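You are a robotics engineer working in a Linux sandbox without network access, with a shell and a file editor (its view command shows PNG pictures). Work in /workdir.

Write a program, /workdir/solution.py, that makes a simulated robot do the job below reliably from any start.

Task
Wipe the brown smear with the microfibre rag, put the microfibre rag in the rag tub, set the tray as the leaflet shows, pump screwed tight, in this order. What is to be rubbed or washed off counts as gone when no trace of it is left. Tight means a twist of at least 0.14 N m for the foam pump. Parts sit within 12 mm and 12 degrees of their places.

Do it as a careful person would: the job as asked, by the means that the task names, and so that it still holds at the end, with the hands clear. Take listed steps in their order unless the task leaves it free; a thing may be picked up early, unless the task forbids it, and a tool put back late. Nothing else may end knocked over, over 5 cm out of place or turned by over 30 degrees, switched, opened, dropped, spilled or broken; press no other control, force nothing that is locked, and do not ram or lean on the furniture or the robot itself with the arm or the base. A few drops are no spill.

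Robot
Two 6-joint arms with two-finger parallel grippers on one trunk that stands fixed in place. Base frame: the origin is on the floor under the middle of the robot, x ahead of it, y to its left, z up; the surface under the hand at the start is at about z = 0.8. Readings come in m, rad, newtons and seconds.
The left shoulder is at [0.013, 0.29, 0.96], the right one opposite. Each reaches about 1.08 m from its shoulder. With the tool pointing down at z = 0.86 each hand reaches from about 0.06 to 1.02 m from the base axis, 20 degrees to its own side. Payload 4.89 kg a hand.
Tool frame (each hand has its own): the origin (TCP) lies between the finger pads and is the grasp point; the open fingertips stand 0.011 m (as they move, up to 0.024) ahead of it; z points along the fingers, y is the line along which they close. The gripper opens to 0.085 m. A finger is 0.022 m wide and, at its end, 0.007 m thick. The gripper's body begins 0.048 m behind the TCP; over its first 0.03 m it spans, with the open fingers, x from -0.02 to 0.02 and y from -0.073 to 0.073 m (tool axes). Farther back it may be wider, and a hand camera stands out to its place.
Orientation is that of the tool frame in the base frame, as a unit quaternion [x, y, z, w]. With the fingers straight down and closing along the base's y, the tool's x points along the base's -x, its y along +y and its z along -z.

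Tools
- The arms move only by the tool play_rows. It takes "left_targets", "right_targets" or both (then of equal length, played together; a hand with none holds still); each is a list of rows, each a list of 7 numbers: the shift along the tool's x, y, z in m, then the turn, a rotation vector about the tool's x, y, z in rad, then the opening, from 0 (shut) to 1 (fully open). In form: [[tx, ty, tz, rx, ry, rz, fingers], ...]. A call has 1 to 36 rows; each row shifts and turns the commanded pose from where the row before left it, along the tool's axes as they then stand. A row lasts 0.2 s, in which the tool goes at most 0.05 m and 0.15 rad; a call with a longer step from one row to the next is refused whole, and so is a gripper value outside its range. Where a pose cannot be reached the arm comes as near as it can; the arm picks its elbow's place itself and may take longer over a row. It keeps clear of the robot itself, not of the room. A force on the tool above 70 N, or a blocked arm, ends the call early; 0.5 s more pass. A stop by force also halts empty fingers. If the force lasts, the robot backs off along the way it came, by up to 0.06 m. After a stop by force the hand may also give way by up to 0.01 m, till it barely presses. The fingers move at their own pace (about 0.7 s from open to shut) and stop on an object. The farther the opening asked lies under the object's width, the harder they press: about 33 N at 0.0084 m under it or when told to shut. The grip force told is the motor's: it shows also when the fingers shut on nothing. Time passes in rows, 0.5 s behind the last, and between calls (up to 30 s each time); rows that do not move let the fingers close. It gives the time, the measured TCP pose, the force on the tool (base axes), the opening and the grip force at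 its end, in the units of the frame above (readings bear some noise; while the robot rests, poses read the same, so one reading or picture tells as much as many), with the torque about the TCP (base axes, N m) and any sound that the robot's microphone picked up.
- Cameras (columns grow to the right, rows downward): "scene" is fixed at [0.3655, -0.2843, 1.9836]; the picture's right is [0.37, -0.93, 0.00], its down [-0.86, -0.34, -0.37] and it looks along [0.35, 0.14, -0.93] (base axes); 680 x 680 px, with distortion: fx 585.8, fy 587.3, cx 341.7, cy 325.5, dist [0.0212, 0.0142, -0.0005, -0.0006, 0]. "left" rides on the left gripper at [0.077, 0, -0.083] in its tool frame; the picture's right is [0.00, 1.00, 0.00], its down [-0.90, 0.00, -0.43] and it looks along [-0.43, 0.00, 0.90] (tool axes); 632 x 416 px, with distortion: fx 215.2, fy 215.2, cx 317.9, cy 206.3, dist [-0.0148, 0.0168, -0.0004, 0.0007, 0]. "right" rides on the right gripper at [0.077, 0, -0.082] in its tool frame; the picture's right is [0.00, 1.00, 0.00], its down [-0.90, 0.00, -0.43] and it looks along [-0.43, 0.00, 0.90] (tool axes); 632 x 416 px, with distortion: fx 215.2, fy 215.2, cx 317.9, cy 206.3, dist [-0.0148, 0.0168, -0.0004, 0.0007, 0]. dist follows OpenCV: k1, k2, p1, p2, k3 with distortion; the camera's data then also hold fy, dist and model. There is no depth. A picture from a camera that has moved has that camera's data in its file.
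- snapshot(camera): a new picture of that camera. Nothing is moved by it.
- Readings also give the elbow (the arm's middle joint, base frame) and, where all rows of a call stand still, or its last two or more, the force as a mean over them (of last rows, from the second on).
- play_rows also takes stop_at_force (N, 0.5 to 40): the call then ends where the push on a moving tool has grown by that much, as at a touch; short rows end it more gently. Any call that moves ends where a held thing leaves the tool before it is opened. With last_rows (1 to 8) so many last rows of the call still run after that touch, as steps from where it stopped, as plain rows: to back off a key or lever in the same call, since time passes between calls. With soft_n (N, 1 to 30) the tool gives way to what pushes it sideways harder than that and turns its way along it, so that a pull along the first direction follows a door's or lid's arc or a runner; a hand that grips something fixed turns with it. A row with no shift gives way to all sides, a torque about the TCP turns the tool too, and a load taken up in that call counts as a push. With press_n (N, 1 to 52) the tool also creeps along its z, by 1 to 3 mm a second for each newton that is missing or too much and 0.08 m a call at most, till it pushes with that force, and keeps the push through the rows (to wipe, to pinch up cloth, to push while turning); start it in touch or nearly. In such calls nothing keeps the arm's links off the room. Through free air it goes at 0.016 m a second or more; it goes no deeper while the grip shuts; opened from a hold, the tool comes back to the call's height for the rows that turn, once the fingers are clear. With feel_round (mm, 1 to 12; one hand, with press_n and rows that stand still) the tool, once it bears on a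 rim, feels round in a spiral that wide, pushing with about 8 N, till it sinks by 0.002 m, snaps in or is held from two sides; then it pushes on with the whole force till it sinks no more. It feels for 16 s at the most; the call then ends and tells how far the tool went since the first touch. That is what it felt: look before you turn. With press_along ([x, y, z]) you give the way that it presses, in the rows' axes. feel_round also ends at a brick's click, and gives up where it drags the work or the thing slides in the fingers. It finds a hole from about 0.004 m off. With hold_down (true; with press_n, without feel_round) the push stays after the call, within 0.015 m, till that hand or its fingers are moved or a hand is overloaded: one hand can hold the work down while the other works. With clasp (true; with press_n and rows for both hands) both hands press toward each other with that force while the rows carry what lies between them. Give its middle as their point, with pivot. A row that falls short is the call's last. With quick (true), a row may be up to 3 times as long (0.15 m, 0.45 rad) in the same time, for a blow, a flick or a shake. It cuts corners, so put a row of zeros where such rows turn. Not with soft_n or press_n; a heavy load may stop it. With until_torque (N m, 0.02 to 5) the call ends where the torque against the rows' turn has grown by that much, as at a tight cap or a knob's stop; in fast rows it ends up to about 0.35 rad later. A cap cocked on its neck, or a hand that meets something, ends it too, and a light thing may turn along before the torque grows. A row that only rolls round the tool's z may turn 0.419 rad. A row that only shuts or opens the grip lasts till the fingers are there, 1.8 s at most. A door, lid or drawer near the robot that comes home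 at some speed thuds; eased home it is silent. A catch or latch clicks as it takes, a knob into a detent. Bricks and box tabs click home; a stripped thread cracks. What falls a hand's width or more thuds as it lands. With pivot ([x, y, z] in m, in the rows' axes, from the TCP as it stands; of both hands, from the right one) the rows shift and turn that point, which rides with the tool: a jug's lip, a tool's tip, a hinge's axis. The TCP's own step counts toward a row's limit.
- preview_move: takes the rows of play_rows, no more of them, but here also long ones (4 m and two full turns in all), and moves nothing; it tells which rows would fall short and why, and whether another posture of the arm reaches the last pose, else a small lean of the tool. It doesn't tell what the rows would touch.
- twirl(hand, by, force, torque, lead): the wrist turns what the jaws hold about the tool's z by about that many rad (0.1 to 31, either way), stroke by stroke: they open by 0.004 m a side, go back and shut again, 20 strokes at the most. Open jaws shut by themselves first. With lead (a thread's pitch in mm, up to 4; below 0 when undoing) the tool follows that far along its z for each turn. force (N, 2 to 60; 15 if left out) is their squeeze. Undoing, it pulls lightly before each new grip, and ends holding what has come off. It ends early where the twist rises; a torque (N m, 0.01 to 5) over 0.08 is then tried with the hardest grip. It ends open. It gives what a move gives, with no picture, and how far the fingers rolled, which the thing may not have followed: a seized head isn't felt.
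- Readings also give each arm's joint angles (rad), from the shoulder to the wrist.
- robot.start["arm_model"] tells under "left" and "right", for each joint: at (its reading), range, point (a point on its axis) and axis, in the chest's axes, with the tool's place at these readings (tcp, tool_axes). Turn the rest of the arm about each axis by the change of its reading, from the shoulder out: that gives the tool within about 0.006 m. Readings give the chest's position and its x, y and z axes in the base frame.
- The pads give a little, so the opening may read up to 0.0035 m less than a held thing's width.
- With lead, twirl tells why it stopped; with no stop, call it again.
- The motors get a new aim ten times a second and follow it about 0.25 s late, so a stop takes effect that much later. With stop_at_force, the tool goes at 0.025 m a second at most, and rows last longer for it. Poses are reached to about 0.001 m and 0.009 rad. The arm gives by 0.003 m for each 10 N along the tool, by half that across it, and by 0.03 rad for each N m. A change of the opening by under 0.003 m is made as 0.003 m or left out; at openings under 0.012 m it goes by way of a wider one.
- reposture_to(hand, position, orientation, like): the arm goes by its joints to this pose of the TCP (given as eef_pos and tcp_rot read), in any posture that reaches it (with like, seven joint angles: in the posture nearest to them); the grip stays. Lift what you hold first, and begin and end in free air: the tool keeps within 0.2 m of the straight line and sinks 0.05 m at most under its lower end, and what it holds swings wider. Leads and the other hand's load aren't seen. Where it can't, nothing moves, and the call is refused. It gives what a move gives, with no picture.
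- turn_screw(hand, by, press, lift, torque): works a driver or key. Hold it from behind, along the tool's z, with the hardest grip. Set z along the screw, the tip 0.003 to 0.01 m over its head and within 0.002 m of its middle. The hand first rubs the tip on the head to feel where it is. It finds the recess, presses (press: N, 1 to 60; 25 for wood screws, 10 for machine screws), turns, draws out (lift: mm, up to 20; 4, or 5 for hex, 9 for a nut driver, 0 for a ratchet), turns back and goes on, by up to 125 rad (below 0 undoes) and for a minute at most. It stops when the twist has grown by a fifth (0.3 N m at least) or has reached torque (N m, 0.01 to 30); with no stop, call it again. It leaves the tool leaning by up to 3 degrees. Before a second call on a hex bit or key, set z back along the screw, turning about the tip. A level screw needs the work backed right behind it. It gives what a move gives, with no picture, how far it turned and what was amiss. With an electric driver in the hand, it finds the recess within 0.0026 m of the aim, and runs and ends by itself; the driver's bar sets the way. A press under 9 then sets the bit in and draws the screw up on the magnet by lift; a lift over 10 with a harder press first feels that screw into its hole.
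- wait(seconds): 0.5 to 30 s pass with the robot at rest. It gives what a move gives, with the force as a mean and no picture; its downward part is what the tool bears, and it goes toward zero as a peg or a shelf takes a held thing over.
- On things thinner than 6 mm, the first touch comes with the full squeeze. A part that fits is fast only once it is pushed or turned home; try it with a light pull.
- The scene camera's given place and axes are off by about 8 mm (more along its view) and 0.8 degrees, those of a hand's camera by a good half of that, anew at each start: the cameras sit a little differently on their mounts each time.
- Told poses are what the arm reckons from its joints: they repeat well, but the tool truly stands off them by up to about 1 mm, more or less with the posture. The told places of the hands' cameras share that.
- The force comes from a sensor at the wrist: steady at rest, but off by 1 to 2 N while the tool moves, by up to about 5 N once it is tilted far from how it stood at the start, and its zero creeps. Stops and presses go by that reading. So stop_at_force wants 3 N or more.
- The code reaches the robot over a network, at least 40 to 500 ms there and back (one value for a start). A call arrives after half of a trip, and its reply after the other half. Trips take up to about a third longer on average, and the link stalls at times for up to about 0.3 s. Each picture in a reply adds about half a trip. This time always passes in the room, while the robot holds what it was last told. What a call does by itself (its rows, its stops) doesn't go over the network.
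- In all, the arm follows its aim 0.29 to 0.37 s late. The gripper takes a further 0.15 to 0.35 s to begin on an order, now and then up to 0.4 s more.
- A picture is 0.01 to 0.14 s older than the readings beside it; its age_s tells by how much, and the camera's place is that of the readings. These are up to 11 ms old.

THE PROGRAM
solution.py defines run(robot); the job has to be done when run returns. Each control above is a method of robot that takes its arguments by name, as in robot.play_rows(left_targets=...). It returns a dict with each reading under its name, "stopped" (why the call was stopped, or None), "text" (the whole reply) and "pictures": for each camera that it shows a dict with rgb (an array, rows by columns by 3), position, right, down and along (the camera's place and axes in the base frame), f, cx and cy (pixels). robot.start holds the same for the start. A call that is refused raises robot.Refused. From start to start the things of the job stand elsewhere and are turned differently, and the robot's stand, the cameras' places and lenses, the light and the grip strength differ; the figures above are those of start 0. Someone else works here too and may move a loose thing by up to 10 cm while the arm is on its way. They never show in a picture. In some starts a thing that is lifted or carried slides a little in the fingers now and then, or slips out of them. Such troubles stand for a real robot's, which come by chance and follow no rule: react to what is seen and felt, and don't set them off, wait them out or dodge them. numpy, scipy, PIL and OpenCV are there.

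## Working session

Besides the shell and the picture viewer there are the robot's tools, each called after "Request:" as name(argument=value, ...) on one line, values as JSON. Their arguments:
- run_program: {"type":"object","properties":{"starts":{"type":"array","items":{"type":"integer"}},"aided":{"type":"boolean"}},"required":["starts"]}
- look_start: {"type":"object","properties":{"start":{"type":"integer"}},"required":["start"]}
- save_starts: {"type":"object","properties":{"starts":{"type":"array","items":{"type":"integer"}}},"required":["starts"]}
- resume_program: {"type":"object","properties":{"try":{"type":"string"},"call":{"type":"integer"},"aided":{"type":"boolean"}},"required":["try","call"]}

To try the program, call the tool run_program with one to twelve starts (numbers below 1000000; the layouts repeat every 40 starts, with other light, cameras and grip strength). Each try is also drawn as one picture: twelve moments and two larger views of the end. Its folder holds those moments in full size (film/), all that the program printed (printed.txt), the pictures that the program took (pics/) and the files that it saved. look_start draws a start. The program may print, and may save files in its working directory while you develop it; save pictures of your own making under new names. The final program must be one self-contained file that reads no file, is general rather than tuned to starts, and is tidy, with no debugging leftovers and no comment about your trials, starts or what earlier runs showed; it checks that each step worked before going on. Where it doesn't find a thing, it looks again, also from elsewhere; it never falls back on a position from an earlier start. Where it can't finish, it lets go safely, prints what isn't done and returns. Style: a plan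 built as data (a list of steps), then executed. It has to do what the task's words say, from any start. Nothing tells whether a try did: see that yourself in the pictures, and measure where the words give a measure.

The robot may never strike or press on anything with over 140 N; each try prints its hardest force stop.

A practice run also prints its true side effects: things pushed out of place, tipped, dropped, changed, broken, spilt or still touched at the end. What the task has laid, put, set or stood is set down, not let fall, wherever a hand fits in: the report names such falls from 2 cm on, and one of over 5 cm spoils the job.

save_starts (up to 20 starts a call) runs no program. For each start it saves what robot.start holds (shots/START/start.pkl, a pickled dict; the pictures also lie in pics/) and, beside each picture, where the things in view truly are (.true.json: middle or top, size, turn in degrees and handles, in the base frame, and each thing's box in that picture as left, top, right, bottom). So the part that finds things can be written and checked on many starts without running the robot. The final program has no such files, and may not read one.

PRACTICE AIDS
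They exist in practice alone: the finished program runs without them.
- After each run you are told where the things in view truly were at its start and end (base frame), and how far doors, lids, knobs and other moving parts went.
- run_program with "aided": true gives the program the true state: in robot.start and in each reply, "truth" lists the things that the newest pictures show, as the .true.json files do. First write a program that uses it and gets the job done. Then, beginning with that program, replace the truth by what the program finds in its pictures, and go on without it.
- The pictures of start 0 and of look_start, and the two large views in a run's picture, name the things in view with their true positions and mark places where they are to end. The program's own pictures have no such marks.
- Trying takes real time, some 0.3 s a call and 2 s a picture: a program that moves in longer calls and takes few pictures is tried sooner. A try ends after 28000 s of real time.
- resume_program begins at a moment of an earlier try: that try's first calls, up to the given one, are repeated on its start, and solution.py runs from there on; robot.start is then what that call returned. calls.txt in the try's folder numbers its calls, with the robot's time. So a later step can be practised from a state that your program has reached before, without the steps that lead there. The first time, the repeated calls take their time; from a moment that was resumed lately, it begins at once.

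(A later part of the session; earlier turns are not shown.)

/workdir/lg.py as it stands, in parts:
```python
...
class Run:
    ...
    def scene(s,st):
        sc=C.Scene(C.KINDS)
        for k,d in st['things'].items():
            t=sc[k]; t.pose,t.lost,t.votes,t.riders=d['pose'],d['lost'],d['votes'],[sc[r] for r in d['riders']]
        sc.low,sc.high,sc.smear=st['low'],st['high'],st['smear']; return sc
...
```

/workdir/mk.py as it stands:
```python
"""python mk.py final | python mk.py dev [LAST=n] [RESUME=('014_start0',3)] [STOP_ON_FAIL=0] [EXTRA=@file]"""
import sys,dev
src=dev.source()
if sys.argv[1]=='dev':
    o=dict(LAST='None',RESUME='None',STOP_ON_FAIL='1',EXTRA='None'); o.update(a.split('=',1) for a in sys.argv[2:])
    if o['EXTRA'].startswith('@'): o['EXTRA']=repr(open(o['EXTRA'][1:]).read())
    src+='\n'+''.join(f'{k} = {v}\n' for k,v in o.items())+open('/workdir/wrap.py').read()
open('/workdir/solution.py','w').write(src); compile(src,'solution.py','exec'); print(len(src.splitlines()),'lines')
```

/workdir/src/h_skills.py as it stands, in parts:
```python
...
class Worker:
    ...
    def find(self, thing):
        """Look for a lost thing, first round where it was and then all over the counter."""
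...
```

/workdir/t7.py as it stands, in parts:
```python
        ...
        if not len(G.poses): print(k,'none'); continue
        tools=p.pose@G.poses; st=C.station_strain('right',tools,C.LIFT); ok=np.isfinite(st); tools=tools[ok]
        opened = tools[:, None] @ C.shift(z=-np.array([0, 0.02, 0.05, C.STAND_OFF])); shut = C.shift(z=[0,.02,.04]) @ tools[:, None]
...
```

```bash
cd /workdir && export OMP_NUM_THREADS=1; sed -i "s/tools=tools\[ok\]$/tools=tools[ok]\n        if not ok.any(): continue/" t7.py; python t7.py '[17,21,22,26,27,32,39]'
```

```text
== 17 [ 0.694 -0.367  0.83 ] axis [ 0.982 -0.156 -0.105] nozzle [ 0.156  0.988 -0.   ] stand [ 0.704 -0.378  0.851] leaflet [ 0.841 -0.147  0.801] True
collar9  n96 best -5.4 strain 1.4 z [-0.613 -0.13  -0.78 ] x [-0.781  0.255  0.571] {'counter': 9.9, 'leafle': -3.7, 'stand': -5.4}
collar4  n96 best -5.4 strain 0.8 z [-0.581  0.092 -0.809] x [-0.799  0.127  0.588] {'stand': -5.4, 'orange': 11.1}
head6    n34 best 4.8 strain 1.6 z [-0.011  0.508 -0.861] x [ 0.982 -0.156 -0.105] {'counter': 4.8, 'stand': 10.6}
head3    n38 best 7.1 strain 1.6 z [-0.011  0.508 -0.861] x [ 0.982 -0.156 -0.105] {'counter': 7.1}
neck     n55 best -0.1 strain 0.2 z [-0.272  0.043 -0.961] x [-0.949  0.15   0.276] {'stand': -0.1}
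body     n48 best -13.0 strain 1.3 z [ 0.084  0.864 -0.497] x [-0.982  0.156  0.105] {'counter': 5.7, 'stand': -13.0, 'blue m': 6.6}
== 21 [ 0.807 -0.329  0.819] axis [ 0.706  0.706 -0.052] nozzle [-0.707  0.707 -0.   ] stand [ 0.771 -0.336  0.851] leaflet [ 0.835 -0.114  0.801] True
collar9  n79 best -3.8 strain 0.5 z [-0.257  0.439 -0.861] x [-0.762 -0.64  -0.099] {'counter': -3.4, 'leafle': -3.8, 'stand': 0.2}
collar4  n79 best -2.9 strain 0.5 z [-0.257  0.439 -0.861] x [-0.762 -0.64  -0.099] {'counter': 0.8, 'leafle': -2.9, 'stand': 2.6}
head6    n10 best -31.0 strain 0.6 z [-0.121  0.544 -0.831] x [0.795 0.554 0.247] {'counter': -3.5, 'leafle': -31.0}
head3    n8 best -30.9 strain 0.6 z [-0.121  0.544 -0.831] x [0.795 0.554 0.247] {'counter': -1.1, 'leafle': -30.9}
neck     n50 best -8.4 strain 0.9 z [ 0.687 -0.253 -0.681] x [0.501 0.844 0.192] {'counter': -3.1, 'tray': 0.4, 'leafle': -8.4, 'stand': -3.6, 'orange': 11.9, 'pink m': -2.5}
body     n48 best -11.1 strain 0.9 z [-0.253  0.687 -0.681] x [0.844 0.501 0.192] {'counter': 1.7, 'leafle': 10.5, 'stand': -11.1}
== 22 [ 0.81  -0.318  0.835] axis [ 0.71  -0.686 -0.156] nozzle [ 0.695  0.719 -0.   ] stand [ 0.807 -0.316  0.851] leaflet [ 0.934 -0.126  0.801] True
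collar9  n73 best -3.4 strain 1.5 z [-0.349  0.337 -0.875] x [-0.629  0.608  0.485] {'stand': -3.4}
collar4  n71 best -3.1 strain 1.1 z [-0.294  0.595 -0.748] x [-0.651  0.449  0.612] {'stand': -3.1}
head6    n33 best 6.7 strain 0.5 z [ 0.369  0.328 -0.87 ] x [ 0.656 -0.754 -0.006] {'counter': 6.7}
head3    n38 best 8.9 strain 0.5 z [ 0.369  0.328 -0.87 ] x [ 0.656 -0.754 -0.006] {'counter': 8.9}
neck     n50 best 20.6 strain 0.1 z [-0.113  0.109 -0.988] x [-0.71   0.686  0.156] {}
body     n46 best -10.7 strain 0.5 z [ 0.369  0.328 -0.87 ] x [-0.656  0.754  0.006] {'stand': -10.7, 'orange': -5.8}
== 26 [ 0.77  -0.329  0.813] axis [ 0.172 -0.977  0.122] nozzle [ 0.021 -0.12  -0.993] stand [ 0.87  -0.287  0.851] leaflet [ 0.943 -0.055  0.8  ] False
collar9  n125 best 8.4 strain 0.2 z [ 0.241  0.1   -0.965] x [-0.218  0.975  0.046] {'counter': 8.4, 'dish': 9.4}
collar4  n123 best 11.4 strain 0.3 z [ 0.301 -0.24  -0.923] x [ 0.122 -0.95   0.286] {'counter': 11.8, 'dish': 11.4}
head6    n126 best 8.0 strain 0.3 z [-0.201 -0.328 -0.923] x [ 0.21  -0.935  0.286] {'dish': 8.0}
head3    n120 best 11.1 strain 0.0 z [-0.009  0.052 -0.999] x [-0.173  0.983  0.052] {'dish': 11.1}
neck     n58 best 7.4 strain 0.0 z [-0.009  0.052 -0.999] x [-0.173  0.983  0.052] {'dish': 7.4}
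body     n44 best 11.5 strain 0.2 z [ 0.275 -0.071 -0.959] x [ 0.172 -0.977  0.122] {'counter': 11.5}
== 27 [ 0.797 -0.387  0.826] axis [ 0.    -0.999 -0.052] nozzle [ 1.  0. -0.] stand [ 0.772 -0.435  0.851] leaflet [ 0.826 -0.212  0.801] True
collar9  n113 best -6.3 strain 0.3 z [ 0.243 -0.294 -0.924] x [-0.089 -0.956  0.281] {'counter': 8.5, 'leafle': -2.2, 'stand': -6.3}
collar4  n113 best -5.8 strain 0.3 z [ 0.243 -0.294 -0.924] x [-0.089 -0.956  0.281] {'leafle': 1.1, 'stand': -5.8}
head6    n53 best -11.6 strain 0.9 z [ 0.696  0.21  -0.686] x [-0.123  0.977  0.174] {'counter': -0.9, 'stand': -11.6, 'orange': 7.7, 'blue m': -3.2, 'pink m': 5.5}
head3    n59 best -5.5 strain 0.6 z [ 0.47   0.384 -0.795] x [-0.171  0.923  0.345] {'counter': 5.1, 'stand': -5.5, 'blue m': -2.9}
neck     n54 best -13.3 strain 0.0 z [-0.     0.052 -0.999] x [0.    0.999 0.052] {'leafle': 3.9, 'stand': -13.3}
body     n42 best 12.0 strain 0.6 z [ 0.47  -0.299 -0.831] x [-0.171 -0.954  0.247] {'stand': 12.0}
== 32 [ 0.869 -0.328  0.817] axis [ 0.601 -0.798 -0.052] nozzle [ 0.799  0.602 -0.   ] stand [ 0.918 -0.289  0.851] leaflet [ 0.983 -0.044  0.801] True
collar9  n76 best 1.0 strain 0.2 z [ 0.176  0.196 -0.965] x [-0.601  0.798  0.052] {'counter': 1.0, 'stand': 1.2}
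collar4  n73 best 5.4 strain 0.2 z [ 0.176  0.196 -0.965] x [-0.601  0.798  0.052] {'counter': 5.7, 'stand': 5.4}
head6    n37 best -8.4 strain 0.6 z [ 0.555  0.044 -0.831] x [ 0.438 -0.865  0.247] {'counter': -5.5, 'block': -8.4}
head3    n43 best -8.5 strain 0.6 z [ 0.555  0.044 -0.831] x [ 0.438 -0.865  0.247] {'counter': -3.1, 'block': -8.5}
neck     n50 best 8.5 strain 0.9 z [-0.135  0.18  -0.974] x [-0.586  0.778  0.225] {'counter': 8.5, 'block': 10.3}
body     n40 best 4.4 strain 0.5 z [ 0.372  0.337 -0.865] x [-0.601  0.798  0.052] {'counter': 4.4}
== 39 [ 0.724 -0.349  0.826] axis [ 0.818  0.573 -0.052] nozzle [-0.574  0.819 -0.   ] stand [ 0.865 -0.339  0.851] leaflet [ 0.946 -0.113  0.801] True
collar9  n99 best 3.9 strain 0.5 z [-0.324  0.384 -0.865] x [-0.818 -0.573  0.052] {'counter': 3.9, 'block': 4.2}
collar4  n101 best 8.1 strain 0.5 z [-0.324  0.384 -0.865] x [-0.818 -0.573  0.052] {'counter': 8.1, 'block': 9.1}
head6    n24 best 3.5 strain 0.6 z [-0.025  0.556 -0.831] x [0.879 0.407 0.247] {'counter': 3.5, 'stand': 4.1, 'block': 11.9}
head3    n20 best 5.9 strain 0.6 z [-0.025  0.556 -0.831] x [0.879 0.407 0.247] {'counter': 5.9, 'stand': 6.5}
neck     n66 best 8.3 strain 0.5 z [-0.177  0.477 -0.861] x [-0.862 -0.497 -0.099] {'counter': 8.9, 'stand': 11.6, 'block': 8.3}
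body     n64 best 10.5 strain 0.5 z [-0.324  0.384 -0.865] x [-0.818 -0.573  0.052] {'block': 10.5}
```

```bash
cd /workdir && export OMP_NUM_THREADS=1; cat > x1.py <<'E'
job.scene['pump'].lost=True; job.find(job.scene['pump'])
E
python mk.py dev LAST=1 EXTRA=@x1.py
```

```text
2165 lines
```

Request:
run_program(starts=[2,6,12,17,21,22,26,27,32,39], aided=true)

```text
start 2: the program ran to its end; ended at 77 s after 28 calls; force stops 0; side effects: none; picture: runs/020_start2/film.png
truly, at the start (base frame, m): microfibre rag middle [0.609, -0.137, 0.807], its own corners [[0.506, -0.094, 0.805], [0.502, -0.106, 0.808], [0.7, -0.083, 0.807], [0.704, -0.082, 0.805]], 54% lying open; brown smear middle [0.628, 0.185, 0.8], turned -90.0 degrees; tub top [0.65, 0.436, 0.804], turned -58.0 degrees; guest tray middle [0.613, -0.137, 0.812], turned -93.0 degrees; foam wash bottle middle [0.828, -0.518, 0.862], turned -109.0 degrees; miniature block middle [0.529, -0.404, 0.812], turned 138.0 degrees; body lotion miniature middle [0.679, -0.619, 0.841], turned 40.0 degrees; mouth rinse miniature middle [0.897, -0.574, 0.841], turned -127.0 degrees; face gel miniature middle [0.446, -0.502, 0.841], turned -28.0 degrees; tooth glass middle [0.863, 0.17, 0.843], turned -21.0 degrees; glass cover middle [0.642, 0.154, 0.808], turned 104.0 degrees; tooth glass middle [0.847, 0.282, 0.843], turned -173.0 degrees; glass cover middle [0.7, 0.243, 0.808], turned -5.0 degrees; china dish middle [0.74, -0.493, 0.808], turned 93.0 degrees; guest soap middle [0.888, -0.422, 0.811], turned -54.0 degrees; foam pump middle [0.758, -0.493, 0.819], turned -25.0 degrees
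truly, at the end (base frame, m): microfibre rag middle [0.609, -0.137, 0.807], its own corners [[0.506, -0.094, 0.805], [0.502, -0.106, 0.808], [0.7, -0.083, 0.807], [0.704, -0.082, 0.805]], 54% lying open; brown smear middle [0.628, 0.185, 0.8], turned -90.0 degrees; tub top [0.65, 0.436, 0.804], turned -58.0 degrees; guest tray middle [0.613, -0.137, 0.812], turned -93.0 degrees; foam wash bottle middle [0.828, -0.518, 0.862], turned -109.0 degrees; miniature block middle [0.529, -0.404, 0.812], turned 138.0 degrees; body lotion miniature middle [0.679, -0.619, 0.841], turned 40.0 degrees; mouth rinse miniature middle [0.897, -0.574, 0.841], turned -127.0 degrees; face gel miniature middle [0.446, -0.502, 0.841], turned -28.0 degrees; tooth glass middle [0.863, 0.17, 0.843], turned -21.0 degrees; glass cover middle [0.642, 0.154, 0.808], turned 104.0 degrees; tooth glass middle [0.847, 0.282, 0.843], turned -173.0 degrees; glass cover middle [0.7, 0.243, 0.808], turned -5.0 degrees; china dish middle [0.74, -0.493, 0.808], turned 93.0 degrees; guest soap middle [0.888, -0.422, 0.811], turned -54.0 degrees; foam pump middle [0.758, -0.493, 0.819], turned -25.0 degrees

start 6: the program ran to its end; ended at 80 s after 28 calls; force stops 0; side effects: none; picture: runs/020_start6/film.png
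truly, at the start (base frame, m): microfibre rag middle [0.806, -0.016, 0.807], its own corners [[0.696, 0.009, 0.805], [0.695, -0.003, 0.808], [0.886, 0.052, 0.807], [0.89, 0.055, 0.805]], 54% lying open; brown smear middle [0.728, 0.285, 0.8], turned -90.0 degrees; tub top [0.826, 0.439, 0.804], turned -95.0 degrees; guest tray middle [0.81, -0.016, 0.812], turned -83.0 degrees; foam wash bottle middle [0.556, -0.281, 0.862], turned -28.0 degrees; miniature block middle [0.712, -0.501, 0.812], turned -170.0 degrees; body lotion miniature middle [1.084, -0.3, 0.841], turned -23.0 degrees; mouth rinse miniature middle [0.69, -0.236, 0.841], turned -77.0 degrees; face gel miniature middle [0.825, -0.239, 0.841], turned -70.0 degrees; tooth glass middle [0.934, 0.262, 0.843], turned -96.0 degrees; glass cover middle [0.856, 0.214, 0.808], turned -97.0 degrees; tooth glass middle [1.016, 0.389, 0.843], turned 23.0 degrees; glass cover middle [0.754, 0.25, 0.808], turned 56.0 degrees; china dish middle [0.834, -0.524, 0.808], turned 100.0 degrees; guest soap middle [0.972, -0.396, 0.811], turned -163.0 degrees; foam pump middle [0.748, -0.34, 0.811], turned -43.0 degrees
truly, at the end (base frame, m): microfibre rag middle [0.806, -0.016, 0.807], its own corners [[0.696, 0.009, 0.805], [0.695, -0.003, 0.808], [0.886, 0.052, 0.807], [0.89, 0.055, 0.805]], 54% lying open; brown smear middle [0.728, 0.285, 0.8], turned -90.0 degrees; tub top [0.826, 0.439, 0.804], turned -95.0 degrees; guest tray middle [0.81, -0.016, 0.812], turned -83.0 degrees; foam wash bottle middle [0.556, -0.281, 0.862], turned -28.0 degrees; miniature block middle [0.712, -0.501, 0.812], turned -170.0 degrees; body lotion miniature middle [1.084, -0.3, 0.841], turned -23.0 degrees; mouth rinse miniature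 middle [0.69, -0.236, 0.841], turned -77.0 degrees; face gel miniature middle [0.825, -0.239, 0.841], turned -70.0 degrees; tooth glass middle [0.934, 0.262, 0.843], turned -96.0 degrees; glass cover middle [0.856, 0.214, 0.808], turned -97.0 degrees; tooth glass middle [1.016, 0.389, 0.843], turned 23.0 degrees; glass cover middle [0.754, 0.25, 0.808], turned 56.0 degrees; china dish middle [0.834, -0.524, 0.808], turned 100.0 degrees; guest soap middle [0.972, -0.396, 0.811], turned -163.0 degrees; foam pump middle [0.748, -0.34, 0.811], turned -43.0 degrees

start 12: the program ran to its end; ended at 68 s after 27 calls; force stops 0; side effects: none; picture: runs/020_start12/film.png
truly, at the start (base frame, m): microfibre rag middle [0.632, -0.044, 0.807], its own corners [[0.528, -0.004, 0.805], [0.524, -0.016, 0.808], [0.721, 0.012, 0.807], [0.726, 0.014, 0.805]], 53% lying open; brown smear middle [0.578, 0.235, 0.8], turned -90.0 degrees; tub top [0.61, 0.461, 0.804], turned -119.0 degrees; guest tray middle [0.636, -0.044, 0.812], turned -91.0 degrees; foam wash bottle middle [0.65, -0.387, 0.862], turned -172.0 degrees; miniature block middle [0.453, -0.318, 0.812], turned 78.0 degrees; body lotion miniature middle [0.957, -0.354, 0.841], turned -127.0 degrees; mouth rinse miniature middle [0.862, -0.436, 0.841], turned -89.0 degrees; face gel miniature middle [0.388, -0.451, 0.841], turned 54.0 degrees; tooth glass middle [0.701, 0.214, 0.843], turned -3.0 degrees; glass cover middle [0.583, 0.203, 0.808], turned -132.0 degrees; tooth glass middle [0.896, 0.255, 0.843], turned 163.0 degrees; glass cover middle [0.81, 0.307, 0.808], turned -69.0 degrees; china dish middle [0.648, -0.526, 0.808], turned -118.0 degrees; guest soap middle [0.614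, -0.264, 0.811], turned -148.0 degrees; foam pump middle [0.792, -0.252, 0.893], turned 27.0 degrees
truly, at the end (base frame, m): microfibre rag middle [0.632, -0.044, 0.807], its own corners [[0.528, -0.004, 0.805], [0.524, -0.016, 0.808], [0.721, 0.012, 0.807], [0.726, 0.014, 0.805]], 53% lying open; brown smear middle [0.578, 0.235, 0.8], turned -90.0 degrees; tub top [0.61, 0.461, 0.804], turned -119.0 degrees; guest tray middle [0.636, -0.044, 0.812], turned -91.0 degrees; foam wash bottle middle [0.65, -0.387, 0.862], turned -172.0 degrees; miniature block middle [0.453, -0.318, 0.812], turned 78.0 degrees; body lotion miniature middle [0.957, -0.354, 0.841], turned -127.0 degrees; mouth rinse miniature middle [0.862, -0.436, 0.841], turned -89.0 degrees; face gel miniature middle [0.388, -0.451, 0.841], turned 54.0 degrees; tooth glass middle [0.701, 0.214, 0.843], turned -3.0 degrees; glass cover middle [0.583, 0.203, 0.808], turned -132.0 degrees; tooth glass middle [0.896, 0.255, 0.843], turned 163.0 degrees; glass cover middle [0.81, 0.307, 0.808], turned -69.0 degrees; china dish middle [0.648, -0.526, 0.808], turned -118.0 degrees; guest soap middle [0.614, -0.264, 0.811], turned -148.0 degrees; foam pump middle [0.792, -0.252, 0.893], turned 27.0 degrees

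start 17: the program ran to its end; ended at 72 s after 28 calls; force stops 0; side effects: none; picture: runs/020_start17/film.png
truly, at the start (base frame, m): microfibre rag middle [0.613, -0.152, 0.807], its own corners [[0.51, -0.106, 0.805], [0.506, -0.118, 0.808], [0.704, -0.101, 0.807], [0.709, -0.099, 0.805]], 53% lying open; brown smear middle [0.578, 0.135, 0.8], turned -90.0 degrees; tub top [0.74, 0.361, 0.804], turned -56.0 degrees; guest tray middle [0.616, -0.152, 0.812], turned -94.0 degrees; foam wash bottle middle [0.739, -0.483, 0.862], turned -147.0 degrees; miniature block middle [0.648, -0.574, 0.812], turned -169.0 degrees; body lotion miniature middle [0.828, -0.411, 0.841], turned 74.0 degrees; mouth rinse miniature middle [0.585, -0.42, 0.841], turned -165.0 degrees; face gel miniature middle [0.413, -0.486, 0.841], turned 73.0 degrees; tooth glass middle [0.823, 0.192, 0.843], turned -89.0 degrees; glass cover middle [0.615, 0.123, 0.808], turned -83.0 degrees; tooth glass middle [0.876, 0.101, 0.843], turned -92.0 degrees; glass cover middle [0.755, 0.098, 0.808], turned 57.0 degrees; china dish middle [0.489, -0.47, 0.808], turned -62.0 degrees; guest soap middle [0.85, -0.557, 0.811], turned -144.0 degrees; foam pump middle [0.694, -0.367, 0.83], turned 81.0 degrees
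truly, at the end (base frame, m): microfibre rag middle [0.613, -0.152, 0.807], its own corners [[0.51, -0.106, 0.805], [0.506, -0.118, 0.808], [0.704, -0.101, 0.807], [0.709, -0.099, 0.805]], 53% lying open; brown smear middle [0.578, 0.135, 0.8], turned -90.0 degrees; tub top [0.74, 0.361, 0.804], turned -56.0 degrees; guest tray middle [0.616, -0.152, 0.812], turned -94.0 degrees; foam wash bottle middle [0.739, -0.483, 0.862], turned -147.0 degrees; miniature block middle [0.648, -0.574, 0.812], turned -169.0 degrees; body lotion miniature middle [0.828, -0.411, 0.841], turned 74.0 degrees; mouth rinse miniature middle [0.585, -0.42, 0.841], turned -165.0 degrees; face gel miniature middle [0.413, -0.486, 0.841], turned 73.0 degrees; tooth glass middle [0.823, 0.192, 0.843], turned -89.0 degrees; glass cover middle [0.615, 0.123, 0.808], turned -83.0 degrees; tooth glass middle [0.876, 0.101, 0.843], turned -92.0 degrees; glass cover middle [0.755, 0.098, 0.808], turned 57.0 degrees; china dish middle [0.489, -0.47, 0.808], turned -62.0 degrees; guest soap middle [0.85, -0.557, 0.811], turned -144.0 degrees; foam pump middle [0.694, -0.367, 0.83], turned 81.0 degrees

start 21: the program ran to its end; ended at 77 s after 27 calls; force stops 0; side effects: none; picture: runs/020_start21/film.png
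truly, at the start (base frame, m): microfibre rag middle [0.659, -0.11, 0.807], its own corners [[0.553, -0.074, 0.805], [0.55, -0.087, 0.808], [0.745, -0.051, 0.807], [0.75, -0.049, 0.805]], 53% lying open; brown smear middle [0.578, 0.185, 0.8], turned -90.0 degrees; tub top [0.552, 0.368, 0.804], turned -124.0 degrees; guest tray middle [0.663, -0.11, 0.812], turned -89.0 degrees; foam wash bottle middle [0.789, -0.526, 0.862], turned -12.0 degrees; miniature block middle [0.59, -0.418, 0.812], turned -62.0 degrees; body lotion miniature middle [0.674, -0.305, 0.841], turned -48.0 degrees; mouth rinse miniature middle [0.682, -0.396, 0.841], turned -161.0 degrees; face gel miniature middle [0.562, -0.318, 0.841], turned 178.0 degrees; tooth glass middle [0.729, 0.117, 0.843], turned -40.0 degrees; glass cover middle [0.852, 0.166, 0.808], turned -73.0 degrees; tooth glass middle [0.765, 0.259, 0.843], turned 57.0 degrees; glass cover middle [0.539, 0.141, 0.808], turned -137.0 degrees; china dish middle [0.568, -0.58, 0.808], turned 161.0 degrees; guest soap middle [0.371, -0.436, 0.811], turned -176.0 degrees; foam pump middle [0.807, -0.329, 0.819], turned 135.0 degrees
truly, at the end (base frame, m): microfibre rag middle [0.659, -0.11, 0.807], its own corners [[0.553, -0.074, 0.805], [0.55, -0.087, 0.808], [0.745, -0.051, 0.807], [0.75, -0.049, 0.805]], 53% lying open; brown smear middle [0.578, 0.185, 0.8], turned -90.0 degrees; tub top [0.552, 0.368, 0.804], turned -124.0 degrees; guest tray middle [0.663, -0.11, 0.812], turned -89.0 degrees; foam wash bottle middle [0.789, -0.526, 0.862], turned -12.0 degrees; miniature block middle [0.59, -0.418, 0.812], turned -62.0 degrees; body lotion miniature middle [0.674, -0.305, 0.841], turned -48.0 degrees; mouth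 rinse miniature middle [0.682, -0.396, 0.841], turned -161.0 degrees; face gel miniature middle [0.562, -0.318, 0.841], turned 178.0 degrees; tooth glass middle [0.729, 0.117, 0.843], turned -40.0 degrees; tooth glass middle [0.765, 0.259, 0.843], turned 57.0 degrees; glass cover middle [0.539, 0.141, 0.808], turned -137.0 degrees; china dish middle [0.568, -0.58, 0.808], turned 161.0 degrees; guest soap middle [0.371, -0.436, 0.811], turned -176.0 degrees; foam pump middle [0.807, -0.329, 0.819], turned 135.0 degrees; pump stand middle [0.773, -0.335, 0.851], turned -90.0 degrees

start 22: the program ran to its end; ended at 74 s after 28 calls; force stops 0; side effects: none; picture: runs/020_start22/film.png
truly, at the start (base frame, m): microfibre rag middle [0.699, -0.033, 0.807], its own corners [[0.59, -0.006, 0.805], [0.588, -0.019, 0.808], [0.78, 0.035, 0.807], [0.784, 0.037, 0.805]], 53% lying open; brown smear middle [0.678, 0.235, 0.8], turned -90.0 degrees; tub top [0.655, 0.451, 0.804], turned -78.0 degrees; guest tray middle [0.703, -0.032, 0.812], turned -84.0 degrees; foam wash bottle middle [0.838, -0.454, 0.862], turned -27.0 degrees; miniature block middle [0.437, -0.219, 0.812], turned -49.0 degrees; body lotion miniature middle [0.747, -0.405, 0.841], turned -20.0 degrees; mouth rinse miniature middle [0.777, -0.543, 0.841], turned 10.0 degrees; face gel miniature middle [0.603, -0.256, 0.841], turned -36.0 degrees; tooth glass middle [0.832, 0.27, 0.843], turned -125.0 degrees; glass cover middle [0.653, 0.212, 0.808], turned -17.0 degrees; tooth glass middle [0.652, 0.299, 0.843], turned -62.0 degrees; glass cover middle [0.914, 0.267, 0.808], turned 180.0 degrees; china dish middle [1.01, -0.427, 0.808], turned 96.0 degrees; guest soap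 middle [0.561, -0.371, 0.811], turned -143.0 degrees; foam pump middle [0.81, -0.318, 0.835], turned 46.0 degrees
truly, at the end (base frame, m): microfibre rag middle [0.699, -0.033, 0.807], its own corners [[0.59, -0.006, 0.805], [0.588, -0.019, 0.808], [0.78, 0.035, 0.807], [0.784, 0.037, 0.805]], 53% lying open; brown smear middle [0.678, 0.235, 0.8], turned -90.0 degrees; tub top [0.655, 0.451, 0.804], turned -78.0 degrees; guest tray middle [0.703, -0.032, 0.812], turned -84.0 degrees; foam wash bottle middle [0.838, -0.454, 0.862], turned -27.0 degrees; miniature block middle [0.437, -0.219, 0.812], turned -49.0 degrees; body lotion miniature middle [0.747, -0.405, 0.841], turned -20.0 degrees; mouth rinse miniature middle [0.777, -0.543, 0.841], turned 10.0 degrees; face gel miniature middle [0.603, -0.256, 0.841], turned -36.0 degrees; tooth glass middle [0.832, 0.27, 0.843], turned -125.0 degrees; glass cover middle [0.653, 0.212, 0.808], turned -17.0 degrees; tooth glass middle [0.652, 0.299, 0.843], turned -62.0 degrees; glass cover middle [0.914, 0.267, 0.808], turned 180.0 degrees; china dish middle [1.01, -0.427, 0.808], turned 96.0 degrees; guest soap middle [0.561, -0.371, 0.811], turned -143.0 degrees; foam pump middle [0.81, -0.318, 0.835], turned 46.0 degrees

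start 26: the program ran to its end; ended at 102 s after 38 calls; force stops 0; side effects: none; picture: runs/020_start26/film.png
truly, at the start (base frame, m): microfibre rag middle [0.754, -0.026, 0.807], its own corners [[0.652, 0.022, 0.805], [0.648, 0.01, 0.808], [0.846, 0.025, 0.807], [0.851, 0.026, 0.805]], 53% lying open; brown smear middle [0.678, 0.235, 0.8], turned -90.0 degrees; tub top [0.712, 0.468, 0.804], turned -63.0 degrees; guest tray middle [0.758, -0.026, 0.812], turned -95.0 degrees; foam wash bottle middle [0.544, -0.493, 0.862], turned -54.0 degrees; miniature block middle [0.613, -0.38, 0.812], turned -26.0 degrees; body lotion miniature middle [0.972, -0.312, 0.841], turned 78.0 degrees; mouth rinse miniature middle [0.932, -0.364, 0.841], turned 53.0 degrees; face gel miniature middle [0.844, -0.459, 0.841], turned -170.0 degrees; tooth glass middle [0.921, 0.38, 0.843], turned -53.0 degrees; glass cover middle [0.792, 0.233, 0.808], turned -93.0 degrees; tooth glass middle [0.891, 0.278, 0.843], turned -70.0 degrees; glass cover middle [0.684, 0.235, 0.808], turned -71.0 degrees; china dish middle [0.802, -0.388, 0.808], turned 18.0 degrees; guest soap middle [0.707, -0.522, 0.811], turned -159.0 degrees; foam pump middle [0.77, -0.329, 0.813], turned 10.0 degrees
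truly, at the end (base frame, m): microfibre rag middle [0.754, -0.026, 0.807], its own corners [[0.652, 0.022, 0.805], [0.648, 0.01, 0.808], [0.846, 0.025, 0.807], [0.851, 0.026, 0.805]], 53% lying open; brown smear middle [0.678, 0.235, 0.8], turned -90.0 degrees; tub top [0.712, 0.468, 0.804], turned -63.0 degrees; guest tray middle [0.758, -0.026, 0.812], turned -95.0 degrees; foam wash bottle middle [0.544, -0.493, 0.862], turned -54.0 degrees; miniature block middle [0.613, -0.38, 0.812], turned -26.0 degrees; body lotion miniature middle [0.972, -0.312, 0.841], turned 78.0 degrees; mouth rinse miniature middle [0.932, -0.364, 0.841], turned 53.0 degrees; face gel miniature middle [0.844, -0.459, 0.841], turned -170.0 degrees; tooth glass middle [0.921, 0.38, 0.843], turned -53.0 degrees; glass cover middle [0.792, 0.233, 0.808], turned -93.0 degrees; tooth glass middle [0.891, 0.278, 0.843], turned -70.0 degrees; glass cover middle [0.684, 0.235, 0.808], turned -71.0 degrees; china dish middle [0.802, -0.388, 0.808], turned 18.0 degrees; guest soap middle [0.707, -0.522, 0.811], turned -159.0 degrees; foam pump middle [0.77, -0.329, 0.813], turned 10.0 degrees

start 27: the program ran to its end; ended at 70 s after 27 calls; force stops 0; side effects: none; picture: runs/020_start27/film.png
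truly, at the start (base frame, m): microfibre rag middle [0.531, -0.206, 0.807], its own corners [[0.425, -0.171, 0.805], [0.422, -0.183, 0.808], [0.617, -0.146, 0.807], [0.622, -0.144, 0.805]], 53% lying open; brown smear middle [0.578, 0.085, 0.8], turned -90.0 degrees; tub top [0.716, 0.306, 0.804], turned -73.0 degrees; guest tray middle [0.535, -0.206, 0.812], turned -89.0 degrees; foam wash bottle middle [0.412, -0.551, 0.862], turned -42.0 degrees; miniature block middle [0.4, -0.437, 0.812], turned -20.0 degrees; body lotion miniature middle [0.58, -0.461, 0.841], turned -46.0 degrees; mouth rinse miniature middle [0.707, -0.532, 0.841], turned 53.0 degrees; face gel miniature middle [0.608, -0.512, 0.841], turned -90.0 degrees; tooth glass middle [0.752, -0.008, 0.843], turned 55.0 degrees; glass cover middle [0.624, 0.015, 0.808], turned -59.0 degrees; tooth glass middle [0.83, 0.102, 0.843], turned 39.0 degrees; glass cover middle [0.533, 0.102, 0.808], turned -86.0 degrees; china dish middle [0.659, -0.611, 0.808], turned -149.0 degrees; guest soap middle [0.854, -0.612, 0.811], turned 133.0 degrees; foam pump middle [0.797, -0.387, 0.826], turned 0.0 degrees
truly, at the end (base frame, m): microfibre rag middle [0.531, -0.206, 0.807], its own corners [[0.425, -0.171, 0.805], [0.422, -0.183, 0.808], [0.617, -0.146, 0.807], [0.622, -0.144, 0.805]], 53% lying open; brown smear middle [0.578, 0.085, 0.8], turned -90.0 degrees; guest tray middle [0.535, -0.206, 0.812], turned -89.0 degrees; foam wash bottle middle [0.412, -0.551, 0.862], turned -42.0 degrees; miniature block middle [0.4, -0.437, 0.812], turned -20.0 degrees; body lotion miniature middle [0.58, -0.461, 0.841], turned -46.0 degrees; mouth rinse miniature middle [0.707, -0.532, 0.841], turned 53.0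 degrees; face gel miniature middle [0.608, -0.512, 0.841], turned -90.0 degrees; tooth glass middle [0.752, -0.008, 0.843], turned 55.0 degrees; glass cover middle [0.624, 0.015, 0.808], turned -59.0 degrees; tooth glass middle [0.83, 0.102, 0.843], turned 39.0 degrees; glass cover middle [0.533, 0.102, 0.808], turned -86.0 degrees; china dish middle [0.659, -0.611, 0.808], turned -149.0 degrees; guest soap middle [0.854, -0.612, 0.811], turned 133.0 degrees; foam pump middle [0.797, -0.387, 0.826], turned 0.0 degrees; pump stand middle [0.773, -0.435, 0.851], turned -90.0 degrees

start 32: the program ran to its end; ended at 74 s after 28 calls; force stops 0; side effects: none; picture: runs/020_start32/film.png
truly, at the start (base frame, m): microfibre rag middle [0.779, -0.037, 0.807], its own corners [[0.672, -0.003, 0.805], [0.669, -0.016, 0.808], [0.864, 0.024, 0.807], [0.868, 0.026, 0.805]], 53% lying open; brown smear middle [0.728, 0.235, 0.8], turned -90.0 degrees; tub top [0.761, 0.469, 0.804], turned -57.0 degrees; guest tray middle [0.783, -0.037, 0.812], turned -88.0 degrees; foam wash bottle middle [0.791, -0.355, 0.862], turned 15.0 degrees; miniature block middle [0.855, -0.431, 0.812], turned -3.0 degrees; body lotion miniature middle [0.661, -0.259, 0.841], turned -4.0 degrees; mouth rinse miniature middle [1.007, -0.462, 0.841], turned 20.0 degrees; face gel miniature middle [0.602, -0.296, 0.841], turned -45.0 degrees; tooth glass middle [0.71, 0.212, 0.843], turned 71.0 degrees; glass cover middle [0.83, 0.237, 0.808], turned 100.0 degrees; tooth glass middle [0.923, 0.301, 0.843], turned -90.0 degrees; glass cover middle [1.013, 0.295, 0.808], turned -167.0 degrees; china dish middle [0.675, -0.523, 0.808], turned -115.0 degrees; guest soap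 middle [0.997, -0.351, 0.811], turned -3.0 degrees; foam pump middle [0.869, -0.328, 0.817], turned 37.0 degrees
truly, at the end (base frame, m): microfibre rag middle [0.779, -0.037, 0.807], its own corners [[0.672, -0.003, 0.805], [0.669, -0.016, 0.808], [0.864, 0.024, 0.807], [0.868, 0.026, 0.805]], 53% lying open; brown smear middle [0.728, 0.235, 0.8], turned -90.0 degrees; tub top [0.761, 0.469, 0.804], turned -57.0 degrees; guest tray middle [0.783, -0.037, 0.812], turned -88.0 degrees; foam wash bottle middle [0.791, -0.355, 0.862], turned 15.0 degrees; miniature block middle [0.855, -0.431, 0.812], turned -3.0 degrees; body lotion miniature middle [0.661, -0.259, 0.841], turned -4.0 degrees; mouth rinse miniature middle [1.007, -0.462, 0.841], turned 20.0 degrees; face gel miniature middle [0.602, -0.296, 0.841], turned -45.0 degrees; tooth glass middle [0.71, 0.212, 0.843], turned 71.0 degrees; glass cover middle [0.83, 0.237, 0.808], turned 100.0 degrees; tooth glass middle [0.923, 0.301, 0.843], turned -90.0 degrees; glass cover middle [1.013, 0.295, 0.808], turned -167.0 degrees; china dish middle [0.675, -0.523, 0.808], turned -115.0 degrees; guest soap middle [0.997, -0.351, 0.811], turned -3.0 degrees; foam pump middle [0.869, -0.328, 0.817], turned 37.0 degrees

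start 39: the program ran to its end; ended at 67 s after 27 calls; force stops 0; side effects: none; picture: runs/020_start39/film.png
truly, at the start (base frame, m): microfibre rag middle [0.721, -0.097, 0.807], its own corners [[0.616, -0.056, 0.805], [0.613, -0.068, 0.808], [0.81, -0.04, 0.807], [0.814, -0.039, 0.805]], 53% lying open; brown smear middle [0.678, 0.185, 0.8], turned -90.0 degrees; tub top [0.877, 0.381, 0.804], turned -86.0 degrees; guest tray middle [0.725, -0.097, 0.812], turned -91.0 degrees; foam wash bottle middle [0.824, -0.463, 0.862], turned 101.0 degrees; miniature block middle [0.695, -0.324, 0.812], turned -143.0 degrees; body lotion miniature middle [0.805, -0.632, 0.841], turned 148.0 degrees; mouth rinse miniature middle [0.989, -0.405, 0.841], turned -24.0 degrees; face gel miniature middle [0.501, -0.337, 0.841], turned -30.0 degrees; tooth glass middle [0.887, 0.232, 0.843], turned 173.0 degrees; glass cover middle [0.622, 0.142, 0.808], turned -108.0 degrees; tooth glass middle [0.82, 0.109, 0.843], turned 174.0 degrees; glass cover middle [0.77, 0.226, 0.808], turned -104.0 degrees; china dish middle [0.71, -0.443, 0.808], turned -97.0 degrees; guest soap middle [0.989, -0.537, 0.811], turned -163.0 degrees; foam pump middle [0.724, -0.349, 0.826], turned 125.0 degrees
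truly, at the end (base frame, m): microfibre rag middle [0.721, -0.097, 0.807], its own corners [[0.616, -0.056, 0.805], [0.613, -0.068, 0.808], [0.81, -0.04, 0.807], [0.814, -0.039, 0.805]], 53% lying open; brown smear middle [0.678, 0.185, 0.8], turned -90.0 degrees; tub top [0.877, 0.381, 0.804], turned -86.0 degrees; guest tray middle [0.725, -0.097, 0.812], turned -91.0 degrees; foam wash bottle middle [0.824, -0.463, 0.862], turned 101.0 degrees; miniature block middle [0.694, -0.324, 0.812], turned -143.0 degrees; body lotion miniature middle [0.805, -0.632, 0.841], turned 148.0 degrees; mouth rinse miniature middle [0.989, -0.405, 0.841], turned -24.0 degrees; face gel miniature middle [0.501, -0.337, 0.841], turned -30.0 degrees; tooth glass middle [0.887, 0.232, 0.843], turned 173.0 degrees; glass cover middle [0.622, 0.142, 0.808], turned -108.0 degrees; tooth glass middle [0.82, 0.109, 0.843], turned 174.0 degrees; glass cover middle [0.77, 0.226, 0.808], turned -104.0 degrees; china dish middle [0.71, -0.443, 0.808], turned -97.0 degrees; guest soap middle [0.989, -0.537, 0.811], turned -163.0 degrees; foam pump middle [0.722, -0.346, 0.826], turned 123.0 degrees
```

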